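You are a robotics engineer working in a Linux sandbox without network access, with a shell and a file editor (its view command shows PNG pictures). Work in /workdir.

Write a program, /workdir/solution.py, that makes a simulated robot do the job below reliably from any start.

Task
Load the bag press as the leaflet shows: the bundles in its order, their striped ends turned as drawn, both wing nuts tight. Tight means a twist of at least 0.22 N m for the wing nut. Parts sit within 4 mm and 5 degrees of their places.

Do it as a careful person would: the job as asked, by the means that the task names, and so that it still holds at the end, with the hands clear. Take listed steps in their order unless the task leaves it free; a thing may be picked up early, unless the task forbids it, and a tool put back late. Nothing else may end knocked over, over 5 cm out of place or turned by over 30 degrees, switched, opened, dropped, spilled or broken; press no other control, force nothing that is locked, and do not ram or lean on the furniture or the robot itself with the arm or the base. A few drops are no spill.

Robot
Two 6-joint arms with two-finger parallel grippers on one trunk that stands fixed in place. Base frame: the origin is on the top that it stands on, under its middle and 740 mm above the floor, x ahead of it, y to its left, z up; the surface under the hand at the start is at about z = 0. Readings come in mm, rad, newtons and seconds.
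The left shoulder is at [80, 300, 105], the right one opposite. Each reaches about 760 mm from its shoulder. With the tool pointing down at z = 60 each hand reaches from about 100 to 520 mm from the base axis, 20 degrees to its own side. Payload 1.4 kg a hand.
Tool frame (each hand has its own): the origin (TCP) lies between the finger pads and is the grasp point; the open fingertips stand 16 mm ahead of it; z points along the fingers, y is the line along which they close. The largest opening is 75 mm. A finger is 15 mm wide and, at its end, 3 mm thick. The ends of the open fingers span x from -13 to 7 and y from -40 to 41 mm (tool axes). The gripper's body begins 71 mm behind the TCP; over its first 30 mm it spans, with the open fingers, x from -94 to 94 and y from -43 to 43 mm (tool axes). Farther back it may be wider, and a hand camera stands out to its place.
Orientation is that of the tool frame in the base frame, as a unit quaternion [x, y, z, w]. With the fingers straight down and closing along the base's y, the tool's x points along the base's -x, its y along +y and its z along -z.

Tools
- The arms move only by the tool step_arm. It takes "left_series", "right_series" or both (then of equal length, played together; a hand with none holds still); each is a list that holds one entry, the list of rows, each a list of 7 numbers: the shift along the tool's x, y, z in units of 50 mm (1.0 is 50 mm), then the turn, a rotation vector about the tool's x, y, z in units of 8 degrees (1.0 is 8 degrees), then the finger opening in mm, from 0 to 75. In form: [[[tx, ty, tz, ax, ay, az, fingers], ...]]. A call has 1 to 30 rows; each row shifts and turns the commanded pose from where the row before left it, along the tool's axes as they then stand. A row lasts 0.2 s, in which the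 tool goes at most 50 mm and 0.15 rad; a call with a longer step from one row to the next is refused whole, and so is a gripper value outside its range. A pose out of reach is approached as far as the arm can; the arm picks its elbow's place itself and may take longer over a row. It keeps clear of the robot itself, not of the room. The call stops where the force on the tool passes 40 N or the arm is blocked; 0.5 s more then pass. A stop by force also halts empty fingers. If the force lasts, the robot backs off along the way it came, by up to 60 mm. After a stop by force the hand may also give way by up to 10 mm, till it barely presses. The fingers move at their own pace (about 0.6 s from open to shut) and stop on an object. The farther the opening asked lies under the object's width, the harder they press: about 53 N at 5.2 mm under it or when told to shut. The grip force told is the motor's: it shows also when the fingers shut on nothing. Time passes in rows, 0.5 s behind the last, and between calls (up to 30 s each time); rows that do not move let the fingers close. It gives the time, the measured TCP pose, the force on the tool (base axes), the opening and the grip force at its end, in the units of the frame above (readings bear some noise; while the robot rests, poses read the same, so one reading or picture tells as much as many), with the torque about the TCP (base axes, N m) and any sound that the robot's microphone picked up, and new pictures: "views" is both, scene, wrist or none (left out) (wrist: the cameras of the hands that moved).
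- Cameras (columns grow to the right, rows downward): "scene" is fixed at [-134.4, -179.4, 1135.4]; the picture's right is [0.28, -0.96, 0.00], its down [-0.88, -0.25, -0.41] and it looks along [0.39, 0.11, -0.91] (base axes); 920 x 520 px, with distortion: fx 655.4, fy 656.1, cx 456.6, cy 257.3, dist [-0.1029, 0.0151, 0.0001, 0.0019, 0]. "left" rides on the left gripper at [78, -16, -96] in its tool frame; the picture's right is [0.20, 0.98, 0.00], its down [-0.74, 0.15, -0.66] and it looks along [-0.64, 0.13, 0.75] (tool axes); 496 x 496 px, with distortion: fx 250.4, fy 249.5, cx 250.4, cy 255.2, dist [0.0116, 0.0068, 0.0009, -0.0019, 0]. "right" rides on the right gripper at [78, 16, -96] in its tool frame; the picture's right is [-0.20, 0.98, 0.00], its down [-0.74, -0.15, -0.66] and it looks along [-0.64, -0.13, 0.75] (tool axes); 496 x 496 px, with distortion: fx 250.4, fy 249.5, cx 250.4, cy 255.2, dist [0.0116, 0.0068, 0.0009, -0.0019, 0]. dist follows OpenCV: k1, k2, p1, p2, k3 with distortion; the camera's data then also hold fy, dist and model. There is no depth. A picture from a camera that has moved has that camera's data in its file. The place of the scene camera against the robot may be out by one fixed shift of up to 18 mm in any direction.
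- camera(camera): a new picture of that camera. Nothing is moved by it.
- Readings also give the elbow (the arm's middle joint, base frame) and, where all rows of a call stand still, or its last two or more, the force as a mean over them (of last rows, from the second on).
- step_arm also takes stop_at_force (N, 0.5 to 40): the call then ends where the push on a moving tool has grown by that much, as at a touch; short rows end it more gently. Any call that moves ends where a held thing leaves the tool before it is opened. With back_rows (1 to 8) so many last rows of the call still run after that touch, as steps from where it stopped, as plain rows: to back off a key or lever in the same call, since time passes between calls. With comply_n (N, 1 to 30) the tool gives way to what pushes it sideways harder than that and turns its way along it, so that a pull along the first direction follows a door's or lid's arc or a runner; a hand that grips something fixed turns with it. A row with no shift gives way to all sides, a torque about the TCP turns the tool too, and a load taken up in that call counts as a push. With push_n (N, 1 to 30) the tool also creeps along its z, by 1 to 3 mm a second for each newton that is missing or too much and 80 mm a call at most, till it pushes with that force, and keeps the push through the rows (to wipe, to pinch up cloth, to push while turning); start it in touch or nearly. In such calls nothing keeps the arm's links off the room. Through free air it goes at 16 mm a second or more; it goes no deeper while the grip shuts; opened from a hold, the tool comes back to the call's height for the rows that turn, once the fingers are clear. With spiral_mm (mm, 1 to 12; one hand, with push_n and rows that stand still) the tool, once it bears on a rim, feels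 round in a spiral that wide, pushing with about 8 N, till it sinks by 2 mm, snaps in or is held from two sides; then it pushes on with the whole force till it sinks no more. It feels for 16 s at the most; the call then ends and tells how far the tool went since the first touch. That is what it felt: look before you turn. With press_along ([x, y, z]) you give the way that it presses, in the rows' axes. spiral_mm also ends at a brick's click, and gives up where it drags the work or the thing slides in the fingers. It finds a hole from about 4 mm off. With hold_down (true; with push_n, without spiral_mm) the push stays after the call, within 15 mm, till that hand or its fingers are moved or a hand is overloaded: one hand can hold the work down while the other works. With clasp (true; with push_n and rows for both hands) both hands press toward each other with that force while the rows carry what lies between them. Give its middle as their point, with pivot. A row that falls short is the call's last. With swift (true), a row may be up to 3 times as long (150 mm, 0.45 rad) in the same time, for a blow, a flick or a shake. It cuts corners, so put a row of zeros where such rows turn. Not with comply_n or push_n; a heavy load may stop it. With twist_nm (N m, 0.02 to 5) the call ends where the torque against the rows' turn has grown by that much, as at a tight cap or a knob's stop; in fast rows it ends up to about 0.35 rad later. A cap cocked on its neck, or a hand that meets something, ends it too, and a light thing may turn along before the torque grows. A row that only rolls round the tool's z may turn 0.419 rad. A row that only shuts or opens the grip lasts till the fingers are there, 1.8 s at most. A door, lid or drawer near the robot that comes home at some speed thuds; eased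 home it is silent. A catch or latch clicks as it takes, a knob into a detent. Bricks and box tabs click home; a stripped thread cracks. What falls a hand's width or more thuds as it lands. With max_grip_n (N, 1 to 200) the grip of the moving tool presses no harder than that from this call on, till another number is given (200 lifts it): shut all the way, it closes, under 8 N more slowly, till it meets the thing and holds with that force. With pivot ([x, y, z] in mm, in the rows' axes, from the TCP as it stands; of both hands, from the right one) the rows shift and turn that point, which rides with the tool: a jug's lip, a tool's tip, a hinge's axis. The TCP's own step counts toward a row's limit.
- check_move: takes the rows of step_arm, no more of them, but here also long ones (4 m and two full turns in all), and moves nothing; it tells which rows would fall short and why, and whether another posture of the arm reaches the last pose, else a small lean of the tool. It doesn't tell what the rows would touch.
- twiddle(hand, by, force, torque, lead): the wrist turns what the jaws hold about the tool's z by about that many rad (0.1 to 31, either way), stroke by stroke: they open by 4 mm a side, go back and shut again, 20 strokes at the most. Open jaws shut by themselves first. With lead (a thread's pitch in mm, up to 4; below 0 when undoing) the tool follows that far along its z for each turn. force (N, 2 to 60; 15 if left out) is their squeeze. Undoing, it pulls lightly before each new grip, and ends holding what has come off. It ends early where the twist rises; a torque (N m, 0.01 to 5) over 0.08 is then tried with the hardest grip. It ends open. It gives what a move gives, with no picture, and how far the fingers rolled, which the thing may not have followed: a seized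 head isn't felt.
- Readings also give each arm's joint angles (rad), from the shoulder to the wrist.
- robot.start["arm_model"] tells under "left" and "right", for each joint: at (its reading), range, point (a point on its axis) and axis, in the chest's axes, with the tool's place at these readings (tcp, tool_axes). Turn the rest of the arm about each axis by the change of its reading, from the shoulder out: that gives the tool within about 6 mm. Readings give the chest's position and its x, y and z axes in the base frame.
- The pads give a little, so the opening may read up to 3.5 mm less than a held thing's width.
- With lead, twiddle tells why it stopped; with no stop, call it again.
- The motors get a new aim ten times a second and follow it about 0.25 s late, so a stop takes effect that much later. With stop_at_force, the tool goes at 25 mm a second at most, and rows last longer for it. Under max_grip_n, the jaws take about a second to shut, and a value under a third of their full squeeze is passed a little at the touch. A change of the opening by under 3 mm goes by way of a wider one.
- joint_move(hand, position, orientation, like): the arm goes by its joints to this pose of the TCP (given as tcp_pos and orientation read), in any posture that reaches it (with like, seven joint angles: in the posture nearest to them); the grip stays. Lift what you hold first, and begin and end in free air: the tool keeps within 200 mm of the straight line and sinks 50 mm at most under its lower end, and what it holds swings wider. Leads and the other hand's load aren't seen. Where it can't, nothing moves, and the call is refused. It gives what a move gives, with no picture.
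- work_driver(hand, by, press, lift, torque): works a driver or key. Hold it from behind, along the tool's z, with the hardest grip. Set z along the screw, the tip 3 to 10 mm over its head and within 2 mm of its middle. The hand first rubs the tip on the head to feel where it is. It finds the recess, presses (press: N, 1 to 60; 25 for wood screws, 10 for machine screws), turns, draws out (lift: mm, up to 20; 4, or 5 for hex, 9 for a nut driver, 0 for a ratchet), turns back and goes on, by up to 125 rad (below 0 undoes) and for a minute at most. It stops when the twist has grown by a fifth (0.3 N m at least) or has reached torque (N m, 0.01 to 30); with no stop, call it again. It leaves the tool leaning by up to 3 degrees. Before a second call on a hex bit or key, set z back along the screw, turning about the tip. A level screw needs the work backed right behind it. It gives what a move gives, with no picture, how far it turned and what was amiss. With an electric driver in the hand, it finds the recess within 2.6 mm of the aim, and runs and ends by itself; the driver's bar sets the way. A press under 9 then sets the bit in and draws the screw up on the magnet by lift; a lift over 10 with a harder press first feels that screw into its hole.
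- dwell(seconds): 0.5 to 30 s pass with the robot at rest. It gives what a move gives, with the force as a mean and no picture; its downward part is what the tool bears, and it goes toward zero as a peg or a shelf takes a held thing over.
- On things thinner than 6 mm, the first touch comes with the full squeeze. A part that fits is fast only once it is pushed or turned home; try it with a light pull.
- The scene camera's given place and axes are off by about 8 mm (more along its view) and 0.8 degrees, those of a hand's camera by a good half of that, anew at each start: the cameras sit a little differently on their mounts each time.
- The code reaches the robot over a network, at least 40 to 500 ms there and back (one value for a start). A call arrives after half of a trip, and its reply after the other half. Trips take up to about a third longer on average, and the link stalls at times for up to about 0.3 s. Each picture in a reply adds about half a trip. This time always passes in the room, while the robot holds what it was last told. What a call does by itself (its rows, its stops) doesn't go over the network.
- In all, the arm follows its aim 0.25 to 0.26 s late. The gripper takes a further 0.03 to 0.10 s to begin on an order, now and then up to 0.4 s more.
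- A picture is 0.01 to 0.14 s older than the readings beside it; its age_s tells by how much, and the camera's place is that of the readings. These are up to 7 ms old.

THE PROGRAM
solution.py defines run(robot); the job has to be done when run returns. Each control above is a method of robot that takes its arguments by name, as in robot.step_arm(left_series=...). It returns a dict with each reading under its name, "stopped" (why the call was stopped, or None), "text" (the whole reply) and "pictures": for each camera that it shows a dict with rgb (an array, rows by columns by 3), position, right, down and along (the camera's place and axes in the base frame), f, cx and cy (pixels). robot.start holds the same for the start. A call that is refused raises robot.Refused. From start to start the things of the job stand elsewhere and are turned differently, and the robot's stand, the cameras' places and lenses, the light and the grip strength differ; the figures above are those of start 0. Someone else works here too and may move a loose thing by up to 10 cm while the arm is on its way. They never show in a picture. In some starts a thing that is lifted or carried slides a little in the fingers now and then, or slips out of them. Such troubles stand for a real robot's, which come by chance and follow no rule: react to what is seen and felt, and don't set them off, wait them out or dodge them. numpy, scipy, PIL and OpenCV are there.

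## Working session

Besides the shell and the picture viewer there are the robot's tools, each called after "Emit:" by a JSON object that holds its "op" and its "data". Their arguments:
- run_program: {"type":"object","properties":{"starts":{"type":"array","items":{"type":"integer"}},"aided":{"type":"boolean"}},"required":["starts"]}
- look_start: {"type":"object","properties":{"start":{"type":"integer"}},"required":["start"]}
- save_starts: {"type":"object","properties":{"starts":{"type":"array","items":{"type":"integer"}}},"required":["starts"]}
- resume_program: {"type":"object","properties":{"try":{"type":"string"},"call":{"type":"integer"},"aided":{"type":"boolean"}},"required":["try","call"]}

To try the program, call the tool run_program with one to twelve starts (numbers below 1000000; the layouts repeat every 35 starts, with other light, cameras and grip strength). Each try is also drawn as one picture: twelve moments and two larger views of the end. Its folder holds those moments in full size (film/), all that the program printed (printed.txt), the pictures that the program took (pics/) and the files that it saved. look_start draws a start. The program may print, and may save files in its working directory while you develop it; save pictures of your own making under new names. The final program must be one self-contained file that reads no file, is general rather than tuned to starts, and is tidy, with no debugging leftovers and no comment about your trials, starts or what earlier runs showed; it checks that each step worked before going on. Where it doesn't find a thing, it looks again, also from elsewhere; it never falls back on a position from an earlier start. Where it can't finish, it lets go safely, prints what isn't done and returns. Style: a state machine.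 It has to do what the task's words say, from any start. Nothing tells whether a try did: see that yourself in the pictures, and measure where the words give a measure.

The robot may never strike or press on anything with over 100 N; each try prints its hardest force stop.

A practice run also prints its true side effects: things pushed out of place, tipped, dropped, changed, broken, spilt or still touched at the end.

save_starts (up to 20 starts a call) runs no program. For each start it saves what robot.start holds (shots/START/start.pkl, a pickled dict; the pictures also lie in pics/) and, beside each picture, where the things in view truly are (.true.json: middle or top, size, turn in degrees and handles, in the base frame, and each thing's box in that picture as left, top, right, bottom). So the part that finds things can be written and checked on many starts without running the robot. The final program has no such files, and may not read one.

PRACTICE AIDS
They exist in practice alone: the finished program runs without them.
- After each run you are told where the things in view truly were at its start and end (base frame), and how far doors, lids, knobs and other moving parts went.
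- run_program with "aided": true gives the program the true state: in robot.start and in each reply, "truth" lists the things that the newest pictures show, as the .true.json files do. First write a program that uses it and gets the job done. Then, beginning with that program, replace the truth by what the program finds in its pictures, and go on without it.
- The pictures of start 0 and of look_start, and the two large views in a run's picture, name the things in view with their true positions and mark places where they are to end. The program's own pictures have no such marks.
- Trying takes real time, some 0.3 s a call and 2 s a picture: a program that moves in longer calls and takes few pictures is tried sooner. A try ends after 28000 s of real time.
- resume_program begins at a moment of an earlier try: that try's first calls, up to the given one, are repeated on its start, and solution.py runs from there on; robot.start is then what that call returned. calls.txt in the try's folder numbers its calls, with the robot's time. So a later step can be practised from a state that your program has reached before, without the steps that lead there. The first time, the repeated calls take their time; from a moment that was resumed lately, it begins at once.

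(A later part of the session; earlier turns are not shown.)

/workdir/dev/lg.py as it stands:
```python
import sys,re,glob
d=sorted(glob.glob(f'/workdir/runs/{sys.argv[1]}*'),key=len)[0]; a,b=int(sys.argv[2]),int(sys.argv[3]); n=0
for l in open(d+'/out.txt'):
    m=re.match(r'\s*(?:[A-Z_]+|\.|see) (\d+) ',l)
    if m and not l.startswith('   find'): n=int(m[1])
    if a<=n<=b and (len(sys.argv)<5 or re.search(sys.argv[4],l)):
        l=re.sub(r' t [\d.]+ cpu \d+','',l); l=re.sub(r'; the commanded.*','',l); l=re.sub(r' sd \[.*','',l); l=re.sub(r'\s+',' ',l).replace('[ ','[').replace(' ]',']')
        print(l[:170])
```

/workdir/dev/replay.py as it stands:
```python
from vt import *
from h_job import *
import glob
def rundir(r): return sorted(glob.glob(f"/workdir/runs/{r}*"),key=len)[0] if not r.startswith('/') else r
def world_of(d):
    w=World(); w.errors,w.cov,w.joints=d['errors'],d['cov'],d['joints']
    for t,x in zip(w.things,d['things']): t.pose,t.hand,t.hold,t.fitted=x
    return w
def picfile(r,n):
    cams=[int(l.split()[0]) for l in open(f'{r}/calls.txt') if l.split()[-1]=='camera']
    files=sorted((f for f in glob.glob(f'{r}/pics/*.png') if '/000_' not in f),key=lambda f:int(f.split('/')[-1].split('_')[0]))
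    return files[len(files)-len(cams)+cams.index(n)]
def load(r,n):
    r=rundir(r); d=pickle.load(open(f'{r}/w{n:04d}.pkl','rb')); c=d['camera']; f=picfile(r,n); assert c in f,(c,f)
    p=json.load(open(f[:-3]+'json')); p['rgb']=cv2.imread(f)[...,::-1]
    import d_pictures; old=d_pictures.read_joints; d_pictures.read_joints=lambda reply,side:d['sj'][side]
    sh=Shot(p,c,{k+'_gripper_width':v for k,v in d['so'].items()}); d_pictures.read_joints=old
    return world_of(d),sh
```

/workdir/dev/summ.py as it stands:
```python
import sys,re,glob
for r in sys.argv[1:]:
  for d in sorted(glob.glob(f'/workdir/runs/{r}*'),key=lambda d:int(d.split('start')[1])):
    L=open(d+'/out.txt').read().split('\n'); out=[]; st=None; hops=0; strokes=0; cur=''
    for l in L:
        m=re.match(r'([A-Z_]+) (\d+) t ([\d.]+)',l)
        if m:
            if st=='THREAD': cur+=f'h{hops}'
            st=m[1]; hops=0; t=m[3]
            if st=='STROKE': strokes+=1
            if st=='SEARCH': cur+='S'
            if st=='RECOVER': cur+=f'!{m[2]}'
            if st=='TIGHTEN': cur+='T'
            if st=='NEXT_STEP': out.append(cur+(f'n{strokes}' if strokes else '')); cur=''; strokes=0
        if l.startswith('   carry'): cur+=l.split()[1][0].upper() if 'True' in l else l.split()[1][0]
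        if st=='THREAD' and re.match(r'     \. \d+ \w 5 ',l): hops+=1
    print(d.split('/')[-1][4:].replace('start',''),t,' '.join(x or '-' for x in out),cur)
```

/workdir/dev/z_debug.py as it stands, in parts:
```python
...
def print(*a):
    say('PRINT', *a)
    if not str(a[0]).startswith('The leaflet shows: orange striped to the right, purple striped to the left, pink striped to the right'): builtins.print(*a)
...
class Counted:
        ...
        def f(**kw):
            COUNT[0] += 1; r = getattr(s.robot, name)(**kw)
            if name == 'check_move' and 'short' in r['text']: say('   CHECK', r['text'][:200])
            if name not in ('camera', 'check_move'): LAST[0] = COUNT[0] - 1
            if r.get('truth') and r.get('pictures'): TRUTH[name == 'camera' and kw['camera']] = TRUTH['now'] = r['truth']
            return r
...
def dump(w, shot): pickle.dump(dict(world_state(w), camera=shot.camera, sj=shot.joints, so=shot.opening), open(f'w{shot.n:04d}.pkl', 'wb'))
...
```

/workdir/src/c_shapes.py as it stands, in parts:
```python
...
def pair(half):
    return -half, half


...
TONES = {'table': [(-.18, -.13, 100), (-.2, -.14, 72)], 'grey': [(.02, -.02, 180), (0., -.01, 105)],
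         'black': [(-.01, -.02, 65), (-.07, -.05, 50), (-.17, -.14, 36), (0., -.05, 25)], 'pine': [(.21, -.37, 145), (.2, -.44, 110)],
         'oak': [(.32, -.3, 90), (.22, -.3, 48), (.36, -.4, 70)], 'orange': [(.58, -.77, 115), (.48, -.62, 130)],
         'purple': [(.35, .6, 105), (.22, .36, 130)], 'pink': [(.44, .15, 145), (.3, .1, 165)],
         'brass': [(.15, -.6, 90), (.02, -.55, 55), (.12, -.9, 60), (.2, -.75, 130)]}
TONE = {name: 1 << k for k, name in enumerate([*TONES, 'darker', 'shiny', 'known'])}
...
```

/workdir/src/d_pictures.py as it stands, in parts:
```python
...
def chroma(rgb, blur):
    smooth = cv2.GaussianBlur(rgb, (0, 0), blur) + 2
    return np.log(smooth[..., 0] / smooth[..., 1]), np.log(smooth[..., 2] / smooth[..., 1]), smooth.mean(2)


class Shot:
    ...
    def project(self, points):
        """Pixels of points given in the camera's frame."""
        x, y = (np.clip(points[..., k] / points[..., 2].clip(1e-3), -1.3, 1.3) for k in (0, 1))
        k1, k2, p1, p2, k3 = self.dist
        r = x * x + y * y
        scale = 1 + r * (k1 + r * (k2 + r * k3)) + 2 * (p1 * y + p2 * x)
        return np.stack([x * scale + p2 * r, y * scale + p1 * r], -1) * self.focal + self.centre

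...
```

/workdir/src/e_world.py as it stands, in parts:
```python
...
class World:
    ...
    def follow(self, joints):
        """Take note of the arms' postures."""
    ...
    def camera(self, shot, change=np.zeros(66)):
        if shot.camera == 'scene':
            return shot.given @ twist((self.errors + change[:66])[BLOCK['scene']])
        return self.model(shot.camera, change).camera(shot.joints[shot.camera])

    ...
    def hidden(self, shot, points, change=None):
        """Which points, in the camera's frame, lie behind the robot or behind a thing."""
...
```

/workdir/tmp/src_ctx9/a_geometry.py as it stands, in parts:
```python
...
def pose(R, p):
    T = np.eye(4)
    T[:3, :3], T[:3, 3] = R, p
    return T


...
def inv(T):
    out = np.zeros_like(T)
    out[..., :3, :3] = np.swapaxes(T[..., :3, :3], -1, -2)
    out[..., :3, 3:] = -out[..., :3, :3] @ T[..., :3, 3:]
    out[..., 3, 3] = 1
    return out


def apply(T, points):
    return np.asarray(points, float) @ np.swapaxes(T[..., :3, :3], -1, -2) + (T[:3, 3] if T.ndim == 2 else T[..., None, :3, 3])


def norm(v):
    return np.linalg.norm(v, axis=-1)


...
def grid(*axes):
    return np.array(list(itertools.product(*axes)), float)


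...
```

View /workdir/tmp/a.png

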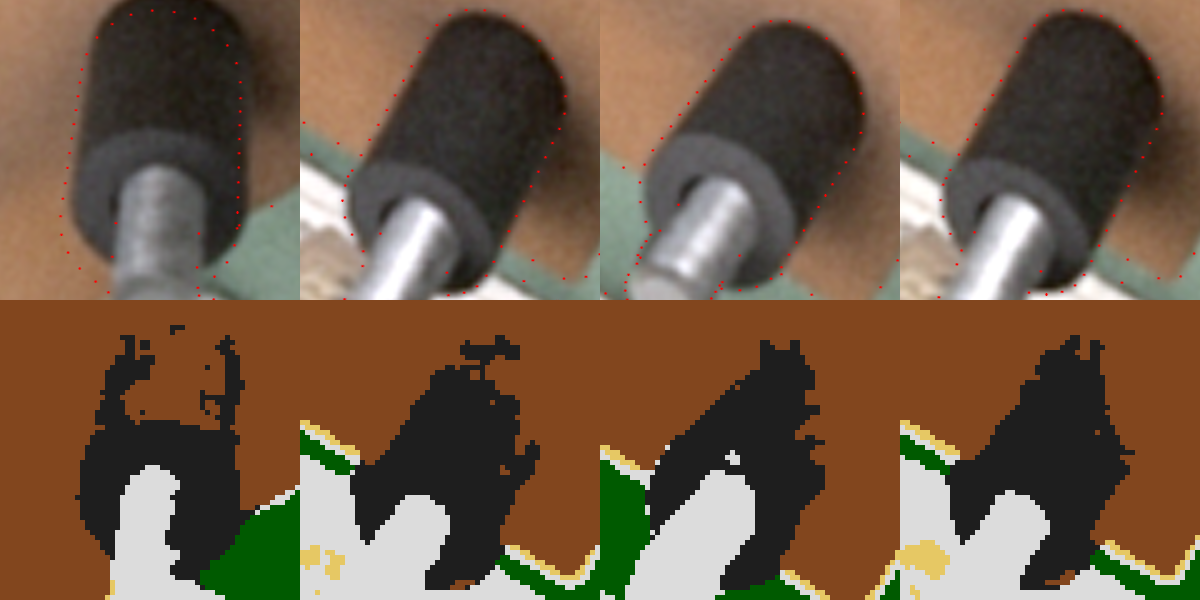

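```bash
cd /workdir && cat src/c_shapes.py
```

```text
from b_kinematics import *
# ------------------------------------------------------------------------------------------
# Shapes, for finding things in pictures and for keeping clear of them.
# A part's frame lies in the middle of its underside, with x along its length.
# ------------------------------------------------------------------------------------------


class Solid:
    """A convex body: its face planes, and points along its edges with the two faces that meet there."""

    def __init__(self, corners, step=10., tones=0):
        hull = ConvexHull(corners)
        self.tones, self.corners, self.area = tones, hull.points[hull.vertices], hull.area
        self.planes = np.unique(hull.equations.round(5), axis=0)
        self.middle = (hull.min_bound + hull.max_bound) / 2
        self.radius = norm(self.corners - self.middle).max()
        rows = []
        for i, k in itertools.product(range(len(hull.simplices)), range(3)):
            j = hull.neighbors[i, k]
            a, b = hull.points[np.delete(hull.simplices[i], k)]
            one, other = hull.equations[[i, j], :3]
            if i < j and one @ other < 0.9999 and norm(b - a) > 0.5:
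                n = max(round(norm(b - a) / step), 1)
                along = (b - a) / n * np.sign(np.cross(one, other) @ (b - a))
                rows += [[a + (b - a) * (m + 0.5) / n, along, one, other] for m in range(n)]
        self.edge, self.along, self.face_a, self.face_b = np.swapaxes(rows, 0, 1)
        self.points = np.vstack([self.corners, self.edge])

    def distance(self, points):
        return (self.planes[:, :3] @ points.reshape(-1, 3).T + self.planes[:, 3:]).max(0).reshape(points.shape[:-1])

    def outline(self, eye):
        """Points and directions of the edges that bound the body as seen from eye."""
        a, b = (((eye - self.edge) * face).sum(1) > 0 for face in (self.face_a, self.face_b))
        return self.edge[a != b], (self.along * np.where(a, 1, -1)[:, None])[a != b]

    def hides(self, eye, points, margin=-0.3):
        """Which points lie behind or inside the body, grown by margin."""
        outside = self.planes[:, :3] @ eye + self.planes[:, 3] - margin
        rate = (points - eye) @ self.planes[:, :3].T
        at = -outside / np.where(abs(rate) < 1e-9, 1e-9, rate)
        return np.where(rate < 0, at, 0).max(1).clip(0) < np.where(rate >= 0, at, 1).min(1).clip(max=1)


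def box(x, y, z, step=10., tones=0):
    return Solid(grid(x, y, z), step, tones)


def prism(outline, z, step=10., tones=0):
    return Solid([[*p, h] for p in outline for h in z], step, tones)


def circle(radius, x=0., n=24):
    a = np.arange(n) * 2 * np.pi / n
    return np.c_[x + radius * np.cos(a), radius * np.sin(a)]


def pair(half):
    return -half, half


ROD_X, ROD_TOP, THREAD_END, ROD_RADIUS, PRESS_TOP = 115., 176., 136., 5., 30.
NUT_START, NUT_HOME, LEAD, STRIPE_X = 172., 163., 1.5, 71.
HEIGHT = {'bundle': 20., 'board': 9., 'beam': 18., 'sleeve': 30., 'washer': 8., 'nut': 26.}
WIDTH = {'bundle': 52., 'board': 54., 'beam': 54., 'sleeve': 22., 'washer': 34., 'nut': 21.}
LENGTH = {'bundle': 180., 'board': 270., 'beam': 280., 'sleeve': 22., 'washer': 34., 'nut': 54.}
LONG, SMALL, ROUND = ('bundle', 'board', 'beam'), ('sleeve', 'washer', 'nut'), ('sleeve', 'washer')

BULK = {kind: [box(pair(LENGTH[kind] / 2), pair(WIDTH[kind] / 2), (0, HEIGHT[kind]))] for kind in HEIGHT}
BULK.update({kind: [prism(circle(WIDTH[kind] / 2 + 0.5, n=8), (0, HEIGHT[kind]))] for kind in ROUND})
BULK['press'] = [box(pair(145), pair(45), (0, PRESS_TOP)), box(pair(165), pair(12), (0, 6))]
BULK['press'] += [prism(circle(ROD_RADIUS + 0.5, x, 6), (PRESS_TOP, ROD_TOP)) for x in pair(ROD_X)]
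BULK['ream'] = [box(pair(150), pair(100), (0, 30), 20)]
BULK['leaflet'] = [Solid([[x, y, z] for y in pair(211) for x, z in ((-1, 0), (195, 0), (147, 267), (160, 267))], 20)]

TOPPLED = {kind: [shift(x, 0, z) @ spin(1, lean * DEG) @ spin(2, turn * DEG) for x, z, lean, turn in ways] for kind, ways in (
    ('sleeve', [(-15, 11, 90, 90)]),
    ('nut', [(-14, 10.5, 90, 73), (-14, 10.5, 90, 90), (-14, 10.5, 90, 107), (-14, 16.6, 125.5, 90), (0, 25.3, 180, 90)]))}

TRUNK = [(np.eye(4), solid) for solid in (
    prism(circle(52, n=12), (0, 50), 20), prism(circle(36, n=8), (50, 105), 20),
    Solid([[*p, z] for x, z in ((0, 105), (-100, 700)) for p in circle(22, x, 6)], 20))]
TRUNK += [(FOOT[side], solid) for side in SIDES
          for solid in (box(pair(46), pair(110), (-10, 32), 20), prism(circle(46, n=8), (0, 140), 20))]
LINK_BULK = [box(pair(36), pair(42), (-35, 300), 30), box((-75, 36), pair(38), (-35, 285), 30),
             box((-106, 36), pair(33), (-10, 106), 20)]


def hand_bulk(side):
    y = CAMERA[side][1, 3]
    lens = apply(pose(CAMERA[side][:3, :3], [85, y, -110]), grid(*[pair(12.5)] * 3))
    stalk = np.vstack([[x, u, z] + grid([0], pair(5), pair(5)) for x, u, z in ((-14, 0, -123), (80, y, -112))])
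    return [box((-96, 7), pair(48), (-84, -58)), box((-100, -70), pair(15), (-108, -84)),
            prism(circle(33, -CRANK, 6), (-200, -84), 20), Solid(lens), Solid(stalk)]


def mirrored(corners):
    """A left finger's body and its mirror image, each with the way that it slides to open."""
    return [(sign, Solid(np.array(corners) * [1, sign, 1])) for sign in (1, -1)]


FINGER_EDGE = np.array([(7, 13.3, -25), (7, 7.4, -10.5), (7, 2.7, 16), (7, 0, 16), (-5.2, 0, 16), (-29, 0, -15)])
HAND_BULK = {side: hand_bulk(side) for side in SIDES}
FINGER_BULK = mirrored([(7, 0, 16), (-6, 0, 16), (7, 3.5, 16), (-6, 3.5, 16), (7, 0, -42), (-95, 0, -42), (7, 22, -42), (-95, 14, -42)])
FINGER_BULK += mirrored([(x, y, z) for x, y in ((7, 0), (7, 35), (-95, 0), (-95, 27)) for z in (-66, -39)])


def body_of(side, frames, opening):
    """The poses and solids of an arm's links, hand and fingers."""
    tool = frames[-1]
    return (list(zip(frames, LINK_BULK)) + [(tool, solid) for solid in HAND_BULK[side]]
            + [(tool @ shift(y=sign * opening / 2), solid) for sign, solid in FINGER_BULK])


def on_stack(place):
    return place[2, 3] > PRESS_TOP - 3


def separation(T, solid, U, other, limit):
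    """The gaps between a solid at the poses T and another at U, where they are under limit."""
    M = inv(U) @ T
    gaps = np.full(len(M), float(limit))
    near = other.distance(apply(M, solid.middle[None])[:, 0]) < solid.radius + limit
    if near.any():
        near[near] = solid.distance(apply(inv(M[near]), other.middle[None])[:, 0]) < other.radius + limit
    if near.any():
        gaps[near] = np.minimum(other.distance(apply(M[near], solid.points)).min(1),
                                solid.distance(apply(inv(M[near]), other.points)).min(1)).clip(max=limit)
    return gaps


TONES = {'table': [(-.18, -.13, 100), (-.2, -.14, 72)], 'grey': [(.02, -.02, 180), (0., -.01, 105)],
         'black': [(-.01, -.02, 65), (-.07, -.05, 50), (-.17, -.14, 36), (0., -.05, 25)], 'pine': [(.21, -.37, 145), (.2, -.44, 110)],
         'oak': [(.32, -.3, 90), (.22, -.3, 48), (.36, -.4, 70)], 'orange': [(.58, -.77, 115), (.48, -.62, 130)],
         'purple': [(.35, .6, 105), (.22, .36, 130)], 'pink': [(.44, .15, 145), (.3, .1, 165)],
         'brass': [(.15, -.6, 90), (.02, -.55, 55), (.12, -.9, 60), (.2, -.75, 130)]}
TONE = {name: 1 << k for k, name in enumerate([*TONES, 'darker', 'shiny', 'known'])}
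COLOURS = ('orange', 'purple', 'pink')
WOOD, PLAIN = TONE['pine'] | TONE['oak'], TONE['grey'] | TONE['black']


def on_leaflet(places):
    """Points of the leaning sheet, from how far they lie to the right of its middle and up from its lower edge."""
    return np.asarray(places) @ [[0, -1, 0], [np.cos(60 * DEG), 0, np.sin(60 * DEG)]]


def looks(kind, colour):
    """The solids that make up a thing's picture.  Those without tones only hide what is behind them."""
    def hole(radius, x=0., z=HEIGHT.get(kind)):
        return prism(circle(radius, x, 16), (z - 0.02, z), tones=TONE['darker'])

    if kind == 'bundle':
        flap = [(x, y) for x, half in ((-17.5, 26), (-74, 26), (-90, 10)) for y in pair(half)]
        return [box(pair(17.5), pair(26), (0, 20), 6, TONE[colour]), box((STRIPE_X - 6, STRIPE_X + 6), pair(25.5), (19.98, 20), 6, TONE[colour]),
                box((17.5, 90), pair(26), (0, 20), 6, PLAIN), prism(flap, (0, 20), 6, PLAIN)]
    if kind in ('board', 'beam'):
        return [Solid(BULK[kind][0].corners, 6, TONE['pine' if kind == 'board' else 'oak']), hole(6, ROD_X), hole(6, -ROD_X)]
    if kind == 'sleeve':
        return [prism(circle(11), (0, 30), 3, TONE['black'] | TONE['darker'])]
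    if kind == 'washer':
        return [prism(circle(16.9), (7.98, 8), 3, PLAIN | TONE['shiny']), hole(5.5), prism(circle(16.9, n=12), (0, 8))]
    if kind == 'nut':
        wing = [(9, 2), (19.3, 5.5), (24, 10.8), (26.8, 15.5), (25.4, 22.8), (23, 25.3), (16.2, 25), (9, 11.8)]
        return [prism(circle(10.5), (0, 13.8), 3, TONE['brass']), hole(5.2, z=13.8)] + [
            Solid([(sign * x, y, z) for x, z in wing for y in pair(2.3)], 3, TONE['brass']) for sign in (1, -1)]
    if kind == 'press':
        base = [grid(pair(145 - bevel), pair(45 - bevel), [z]) for bevel, z in ((2, 0), (0, 2), (0, 27), (3, PRESS_TOP))]
        return [Solid(np.vstack(base), 8, TONE['oak'])] + [
            Solid([[*p, z] for less, z in ((0, PRESS_TOP), (0, ROD_TOP - 1), (1, ROD_TOP)) for p in circle(ROD_RADIUS - less, x)], 6, PLAIN)
            for x in pair(ROD_X)]
    if kind == 'leaflet':
        base = [(-197, 216), (-185, 229), (-109, 216), (-109, 208), (-118, 196), (-197, 210)]
        layers = (base, 0.1, WOOD), (grid((112, 192), (35, 60)), 0.1, WOOD), (grid(pair(211), (0, 303)), 2, TONE['grey'])
        return [Solid(np.vstack([on_leaflet(outline) + [x, 0, 0] for x in (0, depth)]), 12, tones) for outline, depth, tones in layers]
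    return [box(x, pair(100), (0, 30), 15, tones) for x, tones in ((pair(20), WOOD), ((20, 150), PLAIN), ((-150, -20), PLAIN))]


class Thing:
    """Something on the table.  Its pose is None while it is not known where it is; its last place on the table is still avoided."""

    def __init__(self, kind, colour=None):
        self.kind, self.colour, self.looks = kind, colour, looks(kind, colour)
        self.pose = self.last_pose = self.hand = self.hold = None
        self.fitted, self.round, self.long, self.small = kind == 'press', kind in ROUND, kind in LONG, kind in SMALL
        self.edge_noise, self.sureness, self.fallen = 3. if kind in ('leaflet', 'ream') else 0.6, 0, False

    def __str__(self):
        return f'{self.colour} {self.kind}' if self.colour else self.kind

    @property
    def toppled(self):
        return lean_of(self.pose) > 45 * DEG

    @property
    def lies(self):
        """The ways in which it may rest on the table: upright, or after a fall also toppled."""
        return [np.eye(4), *TOPPLED.get(self.kind, [])] if self.fallen else [np.eye(4)]

    def lose(self):
        if self.pose is not None:
            self.last_pose = self.pose
        self.pose = self.hand = None

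    def outline(self, eye):
        """Points, directions and tones of the edges that show from eye."""
        pieces = []
        for solid in (solid for solid in self.looks if solid.tones):
            points, along = solid.outline(eye)
            shown = np.ones(len(points), bool)
            for twin in (twin for twin in self.looks if twin is not solid and twin.tones == solid.tones):
                shown &= ~twin.hides(eye, 2 * points - eye)
            pieces.append((points[shown], along[shown], np.full(shown.sum(), solid.tones)))
        return [np.concatenate(column) for column in zip(*pieces)]

    def bulk(self):
        place = self.last_pose if self.pose is None else self.pose
        return [] if place is None or self.pose is None and on_stack(place) else [(place, solid) for solid in BULK[self.kind]]
```

```bash
cd /workdir && cat > dev/x23.py <<'E'
from replay import *
import re
# chroma of the sleeve's side on the beam, and of the beam's and press's sides, over the runs
out={}
for r in sorted(glob.glob('/workdir/runs/046_*')):
    rows={'sleeve':[],'oak':[]}
    ns=sorted(int(f[-8:-4]) for f in glob.glob(r+'/w*.pkl'))
    for n in ns[::3]:
        d=pickle.load(open(f'{r}/w{n:04d}.pkl','rb'))
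        if d['camera']=='scene': continue
        w=world_of(d)
        ss=[t for t in w.parts if t.kind=='sleeve' and t.pose is not None and not t.hand and abs(t.pose[2,3]-126)<3]
        if not ss or len(rows['sleeve'])>14: continue
        try: w,sh=load(r,n)
        except Exception as e: continue
        w.follow(sh.joints)
        red,blue,light=chroma(sh.rgb,.8); cam=inv(w.camera(sh))
        def take(P):
            P=apply(cam,P); P=P[~w.hidden(sh,P*(1-1.5/norm(P))[:,None])]
            if not len(P): return None
            u=(sh.project(P)+.5).astype(int); return np.c_[red[u[:,1],u[:,0]],blue[u[:,1],u[:,0]],light[u[:,1],u[:,0]],sh.tones[u[:,1],u[:,0]]]
        for s in ss:
            eye=w.camera(sh)[:3,3]; a=np.arctan2(*(eye-s.pose[:3,3])[1::-1])+np.linspace(-.8,.8,9)
            x=take(np.array([s.pose[:3,3]+[11*np.cos(b),11*np.sin(b),z] for b in a for z in (4,7,10,13)]))
            if x is not None: rows['sleeve'].append(x)
        x=take(apply(w.press.pose,np.vstack([grid(np.arange(-135,136,10),pair(45),(8,15,22)),grid(np.arange(-135,136,10),pair(27),(113,117,121))])))
        if x is not None: rows['oak'].append(x)
    for k,v in rows.items():
        if v:
            v=np.vstack(v); out[r[-4:],k]=v
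            print(r[-4:],k,len(v),'red',np.percentile(v[:,0],[10,50,90]),'blue',np.percentile(v[:,1],[10,50,90]),'light',np.percentile(v[:,2],[3,10,50,90]).round(),'black %.2f'%(v[:,3]==TONE['black']).mean())
pickle.dump(out,open('/workdir/tmp/tones23.pkl','wb'))
E
cd dev && time OMP_NUM_THREADS=1 python x23.py
```

```text
1016 sleeve 482 red [0.06 0.12 0.23] blue [-0.24 -0.14 -0.06] light [16. 18. 24. 33.] black 0.67
1016 oak 1001 red [-0.04  0.08  0.32] blue [-0.49 -0.23 -0.14] light [ 33.  40.  59. 102.] black 0.32
1019 sleeve 72 red [0.11 0.17 0.23] blue [-0.27 -0.19 -0.1 ] light [19. 20. 26. 35.] black 0.25
1019 oak 191 red [0.   0.2  0.37] blue [-0.56 -0.29 -0.17] light [ 66.  70.  83. 103.] black 0.06
1021 sleeve 473 red [-0.    0.06  0.14] blue [-0.18 -0.11 -0.06] light [10. 13. 23. 28.] black 0.95
1021 oak 451 red [-0.02  0.09  0.27] blue [-0.42 -0.25 -0.15] light [28. 32. 59. 93.] black 0.31
1023 sleeve 524 red [-0.    0.08  0.19] blue [-0.19 -0.07 -0.03] light [ 9. 12. 23. 30.] black 0.89
1023 oak 1253 red [-0.01  0.22  0.31] blue [-0.43 -0.32 -0.13] light [33. 36. 63. 95.] black 0.16
1027 sleeve 469 red [0.05 0.1  0.17] blue [-0.14 -0.06 -0.01] light [21. 24. 30. 37.] black 0.87
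1027 oak 1498 red [0.04 0.24 0.33] blue [-0.44 -0.31 -0.15] light [26. 34. 63. 95.] black 0.04
1028 sleeve 512 red [0.04 0.07 0.14] blue [-0.19 -0.11 -0.04] light [ 9. 11. 21. 30.] black 0.97
1028 oak 1007 red [0.01 0.2  0.33] blue [-0.44 -0.32 -0.15] light [ 39.  42.  54. 100.] black 0.15
1033 sleeve 526 red [0.05 0.1  0.17] blue [-0.21 -0.11 -0.04] light [ 9. 10. 16. 33.] black 0.93
1033 oak 903 red [0.01 0.26 0.34] blue [-0.46 -0.36 -0.17] light [33. 37. 46. 70.] black 0.15
1043 sleeve 501 red [0.01 0.05 0.11] blue [-0.13 -0.08 -0.02] light [15. 17. 23. 37.] black 0.94
1043 oak 939 red [-0.01  0.22  0.32] blue [-0.44 -0.27 -0.15] light [31. 43. 67. 90.] black 0.20
real	2m3.115s
user	1m49.492s
sys	0m1.453s
```

```bash
cd /workdir && python dev/summ.py 046_start1016; python dev/lg.py 046_start1016 0 1400 '^(APPROACH|SEARCH|RECOVER|PRINT|DRAG|GIVE)' | cut -c1-130 | tail -32
```

```text
1016 2155.1 - L Rh4 lL Rh4 L Rh6 Lh4 Rh5 L!530SLh3 SSSlSSSSSSS
PRINT The leaflet shows: orange striped to the right, purple striped to the left, pink striped to the right 
APPROACH 56 orange bundle [254.7 363. -0.] rel [-311.4 -74.5 0. -0. 0. 87.9] 
APPROACH 91 board [374.6 -179. -0.] rel [232.6 39.8 -0.1 -0. 0. -92.1] 
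APPROACH 153 purple bundle [281.5 278. -0.] rel [-224.9 -48.7 -0. -0. 0. 80.6] 
APPROACH 179 purple bundle [425. 281.4 -0.2] rel [-227.4 94.7 -0.3 0.1 -0. -169.] 
APPROACH 226 board [360.5 -259.4 -0.] rel [313. 25.1 -0.1 -0. 0. 89.5] 
APPROACH 285 pink bundle [262.7 514.5 0.] rel [-461.8 -65.7 0. -0. 0. 95.3] 
APPROACH 327 beam [358.4 -444.6 -0.] rel [498.1 21.7 -0.1 -0. 0. -26.1] 
APPROACH 400 sleeve [417.6 123.4 -0.] rel [-69.3 85.8 -0.1 0. 0. 135.] 
APPROACH 450 sleeve [446.5 -5.7 -0.] rel [60. 113.6 -0.1 -0. 0. 102.7] 
APPROACH 512 washer [242.9 174.4 0.] rel [-121.7 -88.4 -0. -0. 0. 42.5] 
PRINT Setback in bring: stopped in row 1 (left hand): the held thing left the tool 
RECOVER 530 washer [243.4 175.6 55.8] rel [-122.9 -87.9 55.8 0.1 -0.2 42.4] 
SEARCH 533 
APPROACH 536 washer [135.2 43.2 -0.] rel [8.5 -197.1 -0. -0. 0. 91.] 
SEARCH 579 
SEARCH 640 
SEARCH 691 
APPROACH 695 washer [246.7 178.1 -0.] rel [-125.5 -84.2 -0. -0. 0. 42.4] 
SEARCH 700 
SEARCH 753 
SEARCH 803 
SEARCH 855 
SEARCH 907 
SEARCH 960 
SEARCH 1016 
GIVE_UP 1065 
PRINT Not done: fit the right washer, fit the left nut, fit the right nut, tighten the nuts 
```

```bash
cd /workdir && cat > dev/x24.py <<'E'
from replay import *
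out=pickle.load(open('/workdir/tmp/tones23.pkl','rb'))
def lab(v,T):
    m=[np.min([(v[:,0]-a)**2+.5*(v[:,1]-b)**2+.03*(np.log(v[:,2]/c))**2 for a,b,c in s],0) for s in T.values()]
    return np.array(list(T))[np.argmin(m,0)]
for extra in ([],[(.14,-.16,22)],[(.17,-.19,22)],[(.17,-.19,20)],[(.2,-.2,20)]):
    T=dict(TONES); T['black']=TONES['black']+extra
    print(extra,'sleeve black',np.array([(lab(v,T)=='black').mean() for k,v in out.items() if k[1]=='sleeve']),'oak',np.array([(lab(v,T)=='oak').mean() for k,v in out.items() if k[1]=='oak']))
E
cd dev && OMP_NUM_THREADS=1 python x24.py; cd ..; python dev/lg.py 046_start1016 520 537 | cut -c1-150;  python dev/lg.py 046_start1016 690 701 | cut -c1-150
```

```text
[] sleeve black [0.67 0.25 0.95 0.89 0.87 0.97 0.93 0.94] oak [0.5  0.63 0.54 0.71 0.81 0.66 0.81 0.7 ]
[(0.14, -0.16, 22)] sleeve black [0.96 0.89 0.99 0.98 0.98 1.   0.96 0.95] oak [0.48 0.63 0.49 0.71 0.8  0.66 0.79 0.68]
[(0.17, -0.19, 22)] sleeve black [1.   0.97 0.99 0.99 0.98 1.   0.96 0.95] oak [0.49 0.63 0.49 0.71 0.8  0.66 0.79 0.68]
[(0.17, -0.19, 20)] sleeve black [0.99 0.97 0.99 0.99 0.97 1.   0.96 0.95] oak [0.49 0.63 0.49 0.71 0.8  0.66 0.8  0.68]
[(0.2, -0.2, 20)] sleeve black [0.98 0.96 0.99 0.99 0.97 1.   0.96 0.95] oak [0.49 0.63 0.5  0.71 0.81 0.66 0.81 0.69]
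 see 520 left 7 was(171,1.00,0.00) [0.3 0.2 0. -0. 0. -0.] 
 . 521 l 2 at [244.4 175.2 29.1] lag [1. -2.6 -0.3] F [0.9 -1.3 0.] Mz 0.01 w 46.0 
 . 522 l 2 at [244.3 176.2 29.5] lag [0.4 -2.2 -1.] F [-0.6 -0.6 -2.] Mz 0.03 w 46.0 
 . 523 l 3 at [244.6 176.8 25.2] lag [0.4 -1.4 -0.1] F [-2. 0.3 0.6] Mz 0.04 w 46.0 
 . 524 l 3 at [244.9 176.2 22.6] lag [0.4 -1.4 0.3] F [-0.2 0.1 2.] Mz 0.0 w 46.0 
 . 525 l 3 at [244.9 175.5 19.9] lag [0.4 -1.8 0.9] F [-0.5 0.6 1.5] Mz 0.01 w 46.0 
 see 526 left 6 pur?(36,0.00,0.00) was(173,1.00,0.00) [0. 0.2 0. -0. 0. -0.] 
TAKE 526 washer [243.6 174.9 0.] rel [-122.3 -87.7 -0. -0. 0. 42.4] 
 . 527 l 4 at [245.6 176.4 18.9] lag [0.5 -1.2 0.3] F [0.4 -1.1 1.6] Mz 0.04 w 32.7 
 . 528 l 5 at [243. 176. 55.3] lag [-0.3 1.1 -0.2] F [-0.2 -0.2 -1.7] Mz 0.02 w 0.0 
 UNSEEN 529 [-0. -0. -0. 0. 0. 0.] 
 see 529 left 6 was!(108,0.16,0.78) [-0. -0. -0. 0. 0. 0.] 
BRING 529 washer [243.2 175.8 55.4] rel [-123.1 -88.1 55.4 0.1 -0.2 42.5] 
 . 530 l 6 at [243.4 175.6 55.8] lag [-73.7 2.5 -159.] F [1.3 -0.9 0.8] Mz -0.03 w 0.0 stopped in row 1 (left hand): the held thing left the tool 
PRINT Setback in bring: stopped in row 1 (left hand): the held thing left the tool 
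RECOVER 530 washer [243.4 175.6 55.8] rel [-122.9 -87.9 55.8 0.1 -0.2 42.4] 
 . 532 l 4 at [245.1 176.8 74.6] lag [-0.4 -0.1 -0.1] F [1. -0.3 0.2] Mz 0.02 w 45.6 
 . 533 l 7 at [246.6 178.5 128.5] lag [1.3 1.5 -1.3] F [-3.2 0.7 -2.5] Mz 0.04 w 45.6 
SEARCH 533 
 . 535 l 4 at [165.5 520.4 274.8] lag [-0.3 -1.1 -2.1] F [-0.5 -0.4 -2.3] Mz -0.03 w 45.6 
 see 536 scene 9 pur?(107,0.38,0.00) pin?(96,0.06,0.00) boa?(169,0.46,0.00) boa?(146,0.16,0.00) 
 find washer 1 None 
EXAMINE 536 
PLAN 536 
APPROACH 536 washer [135.2 43.2 -0.] rel [8.5 -197.1 -0. -0. 0. 91.] 
 carry left True [-0. 2.6 -19.1 12.5 -12.5 88.9] [331.3 168.4 156.1] roll 0 
 . 537 l 4 at [134.9 48.5 72.] lag [-0.2 2.7 -2.1] F [1. -3.2 0.2] Mz 0.03 w 45.6 
 . 690 r 2 at [208.8 -609.4 194.9] lag [-2. 1.6 -3.1] F [0.3 1. -2.2] Mz 0.0 w 74.5 
 see 691 right 0 
 find washer 1 None 
SEARCH 691 
 . 692 r 2 at [170.4 -526.7 279.8] lag [0.8 -0.5 1.] F [0.5 -1.3 2.4] Mz -0.04 w 74.5 
 see 693 scene 8 pur?(86,0.34,0.00) pin?(96,0.06,0.00) boa?(169,0.44,0.00) boa?(146,0.33,0.00) 
 find washer 1 None 
 . 694 r 4 at [220.9 130.5 133.6] lag [2.5 -3.3 -1.8] F [1.7 6.6 3.2] Mz 0.03 w 74.5 
 see 695 right 10 
 find washer 1 [246.7 178.1] 
EXAMINE 695 
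PLAN 695 
APPROACH 695 washer [246.7 178.1 -0.] rel [-125.5 -84.2 -0. -0. 0. 42.4] 
 carry left False [-0.1 0.8 -18.6 6.9 -5.8 99.3] [215. 105. 0.] roll 0 
 . 696 r 4 at [164. -528.4 276.1] lag [-5.5 -2.2 -2.7] F [0.7 -1.4 0.7] Mz -0.06 w 74.5 
 . 697 l 4 at [166.1 523.8 275.4] lag [-0. 1.7 -1.4] F [-0.6 -1.7 -2.1] Mz 0.02 w 46.0 
 . 699 l 4 at [251.7 178.6 76.3] lag [4.3 0.1 2.7] F [-1.5 -0.8 0.8] Mz 0.02 w 46.0 
 see 700 left 5 was!(149,0.17,0.36) [-0. 0. -0. -0. -0. 0.] 
 find washer 1 None 
PLAN 700 
SEARCH 700 
```

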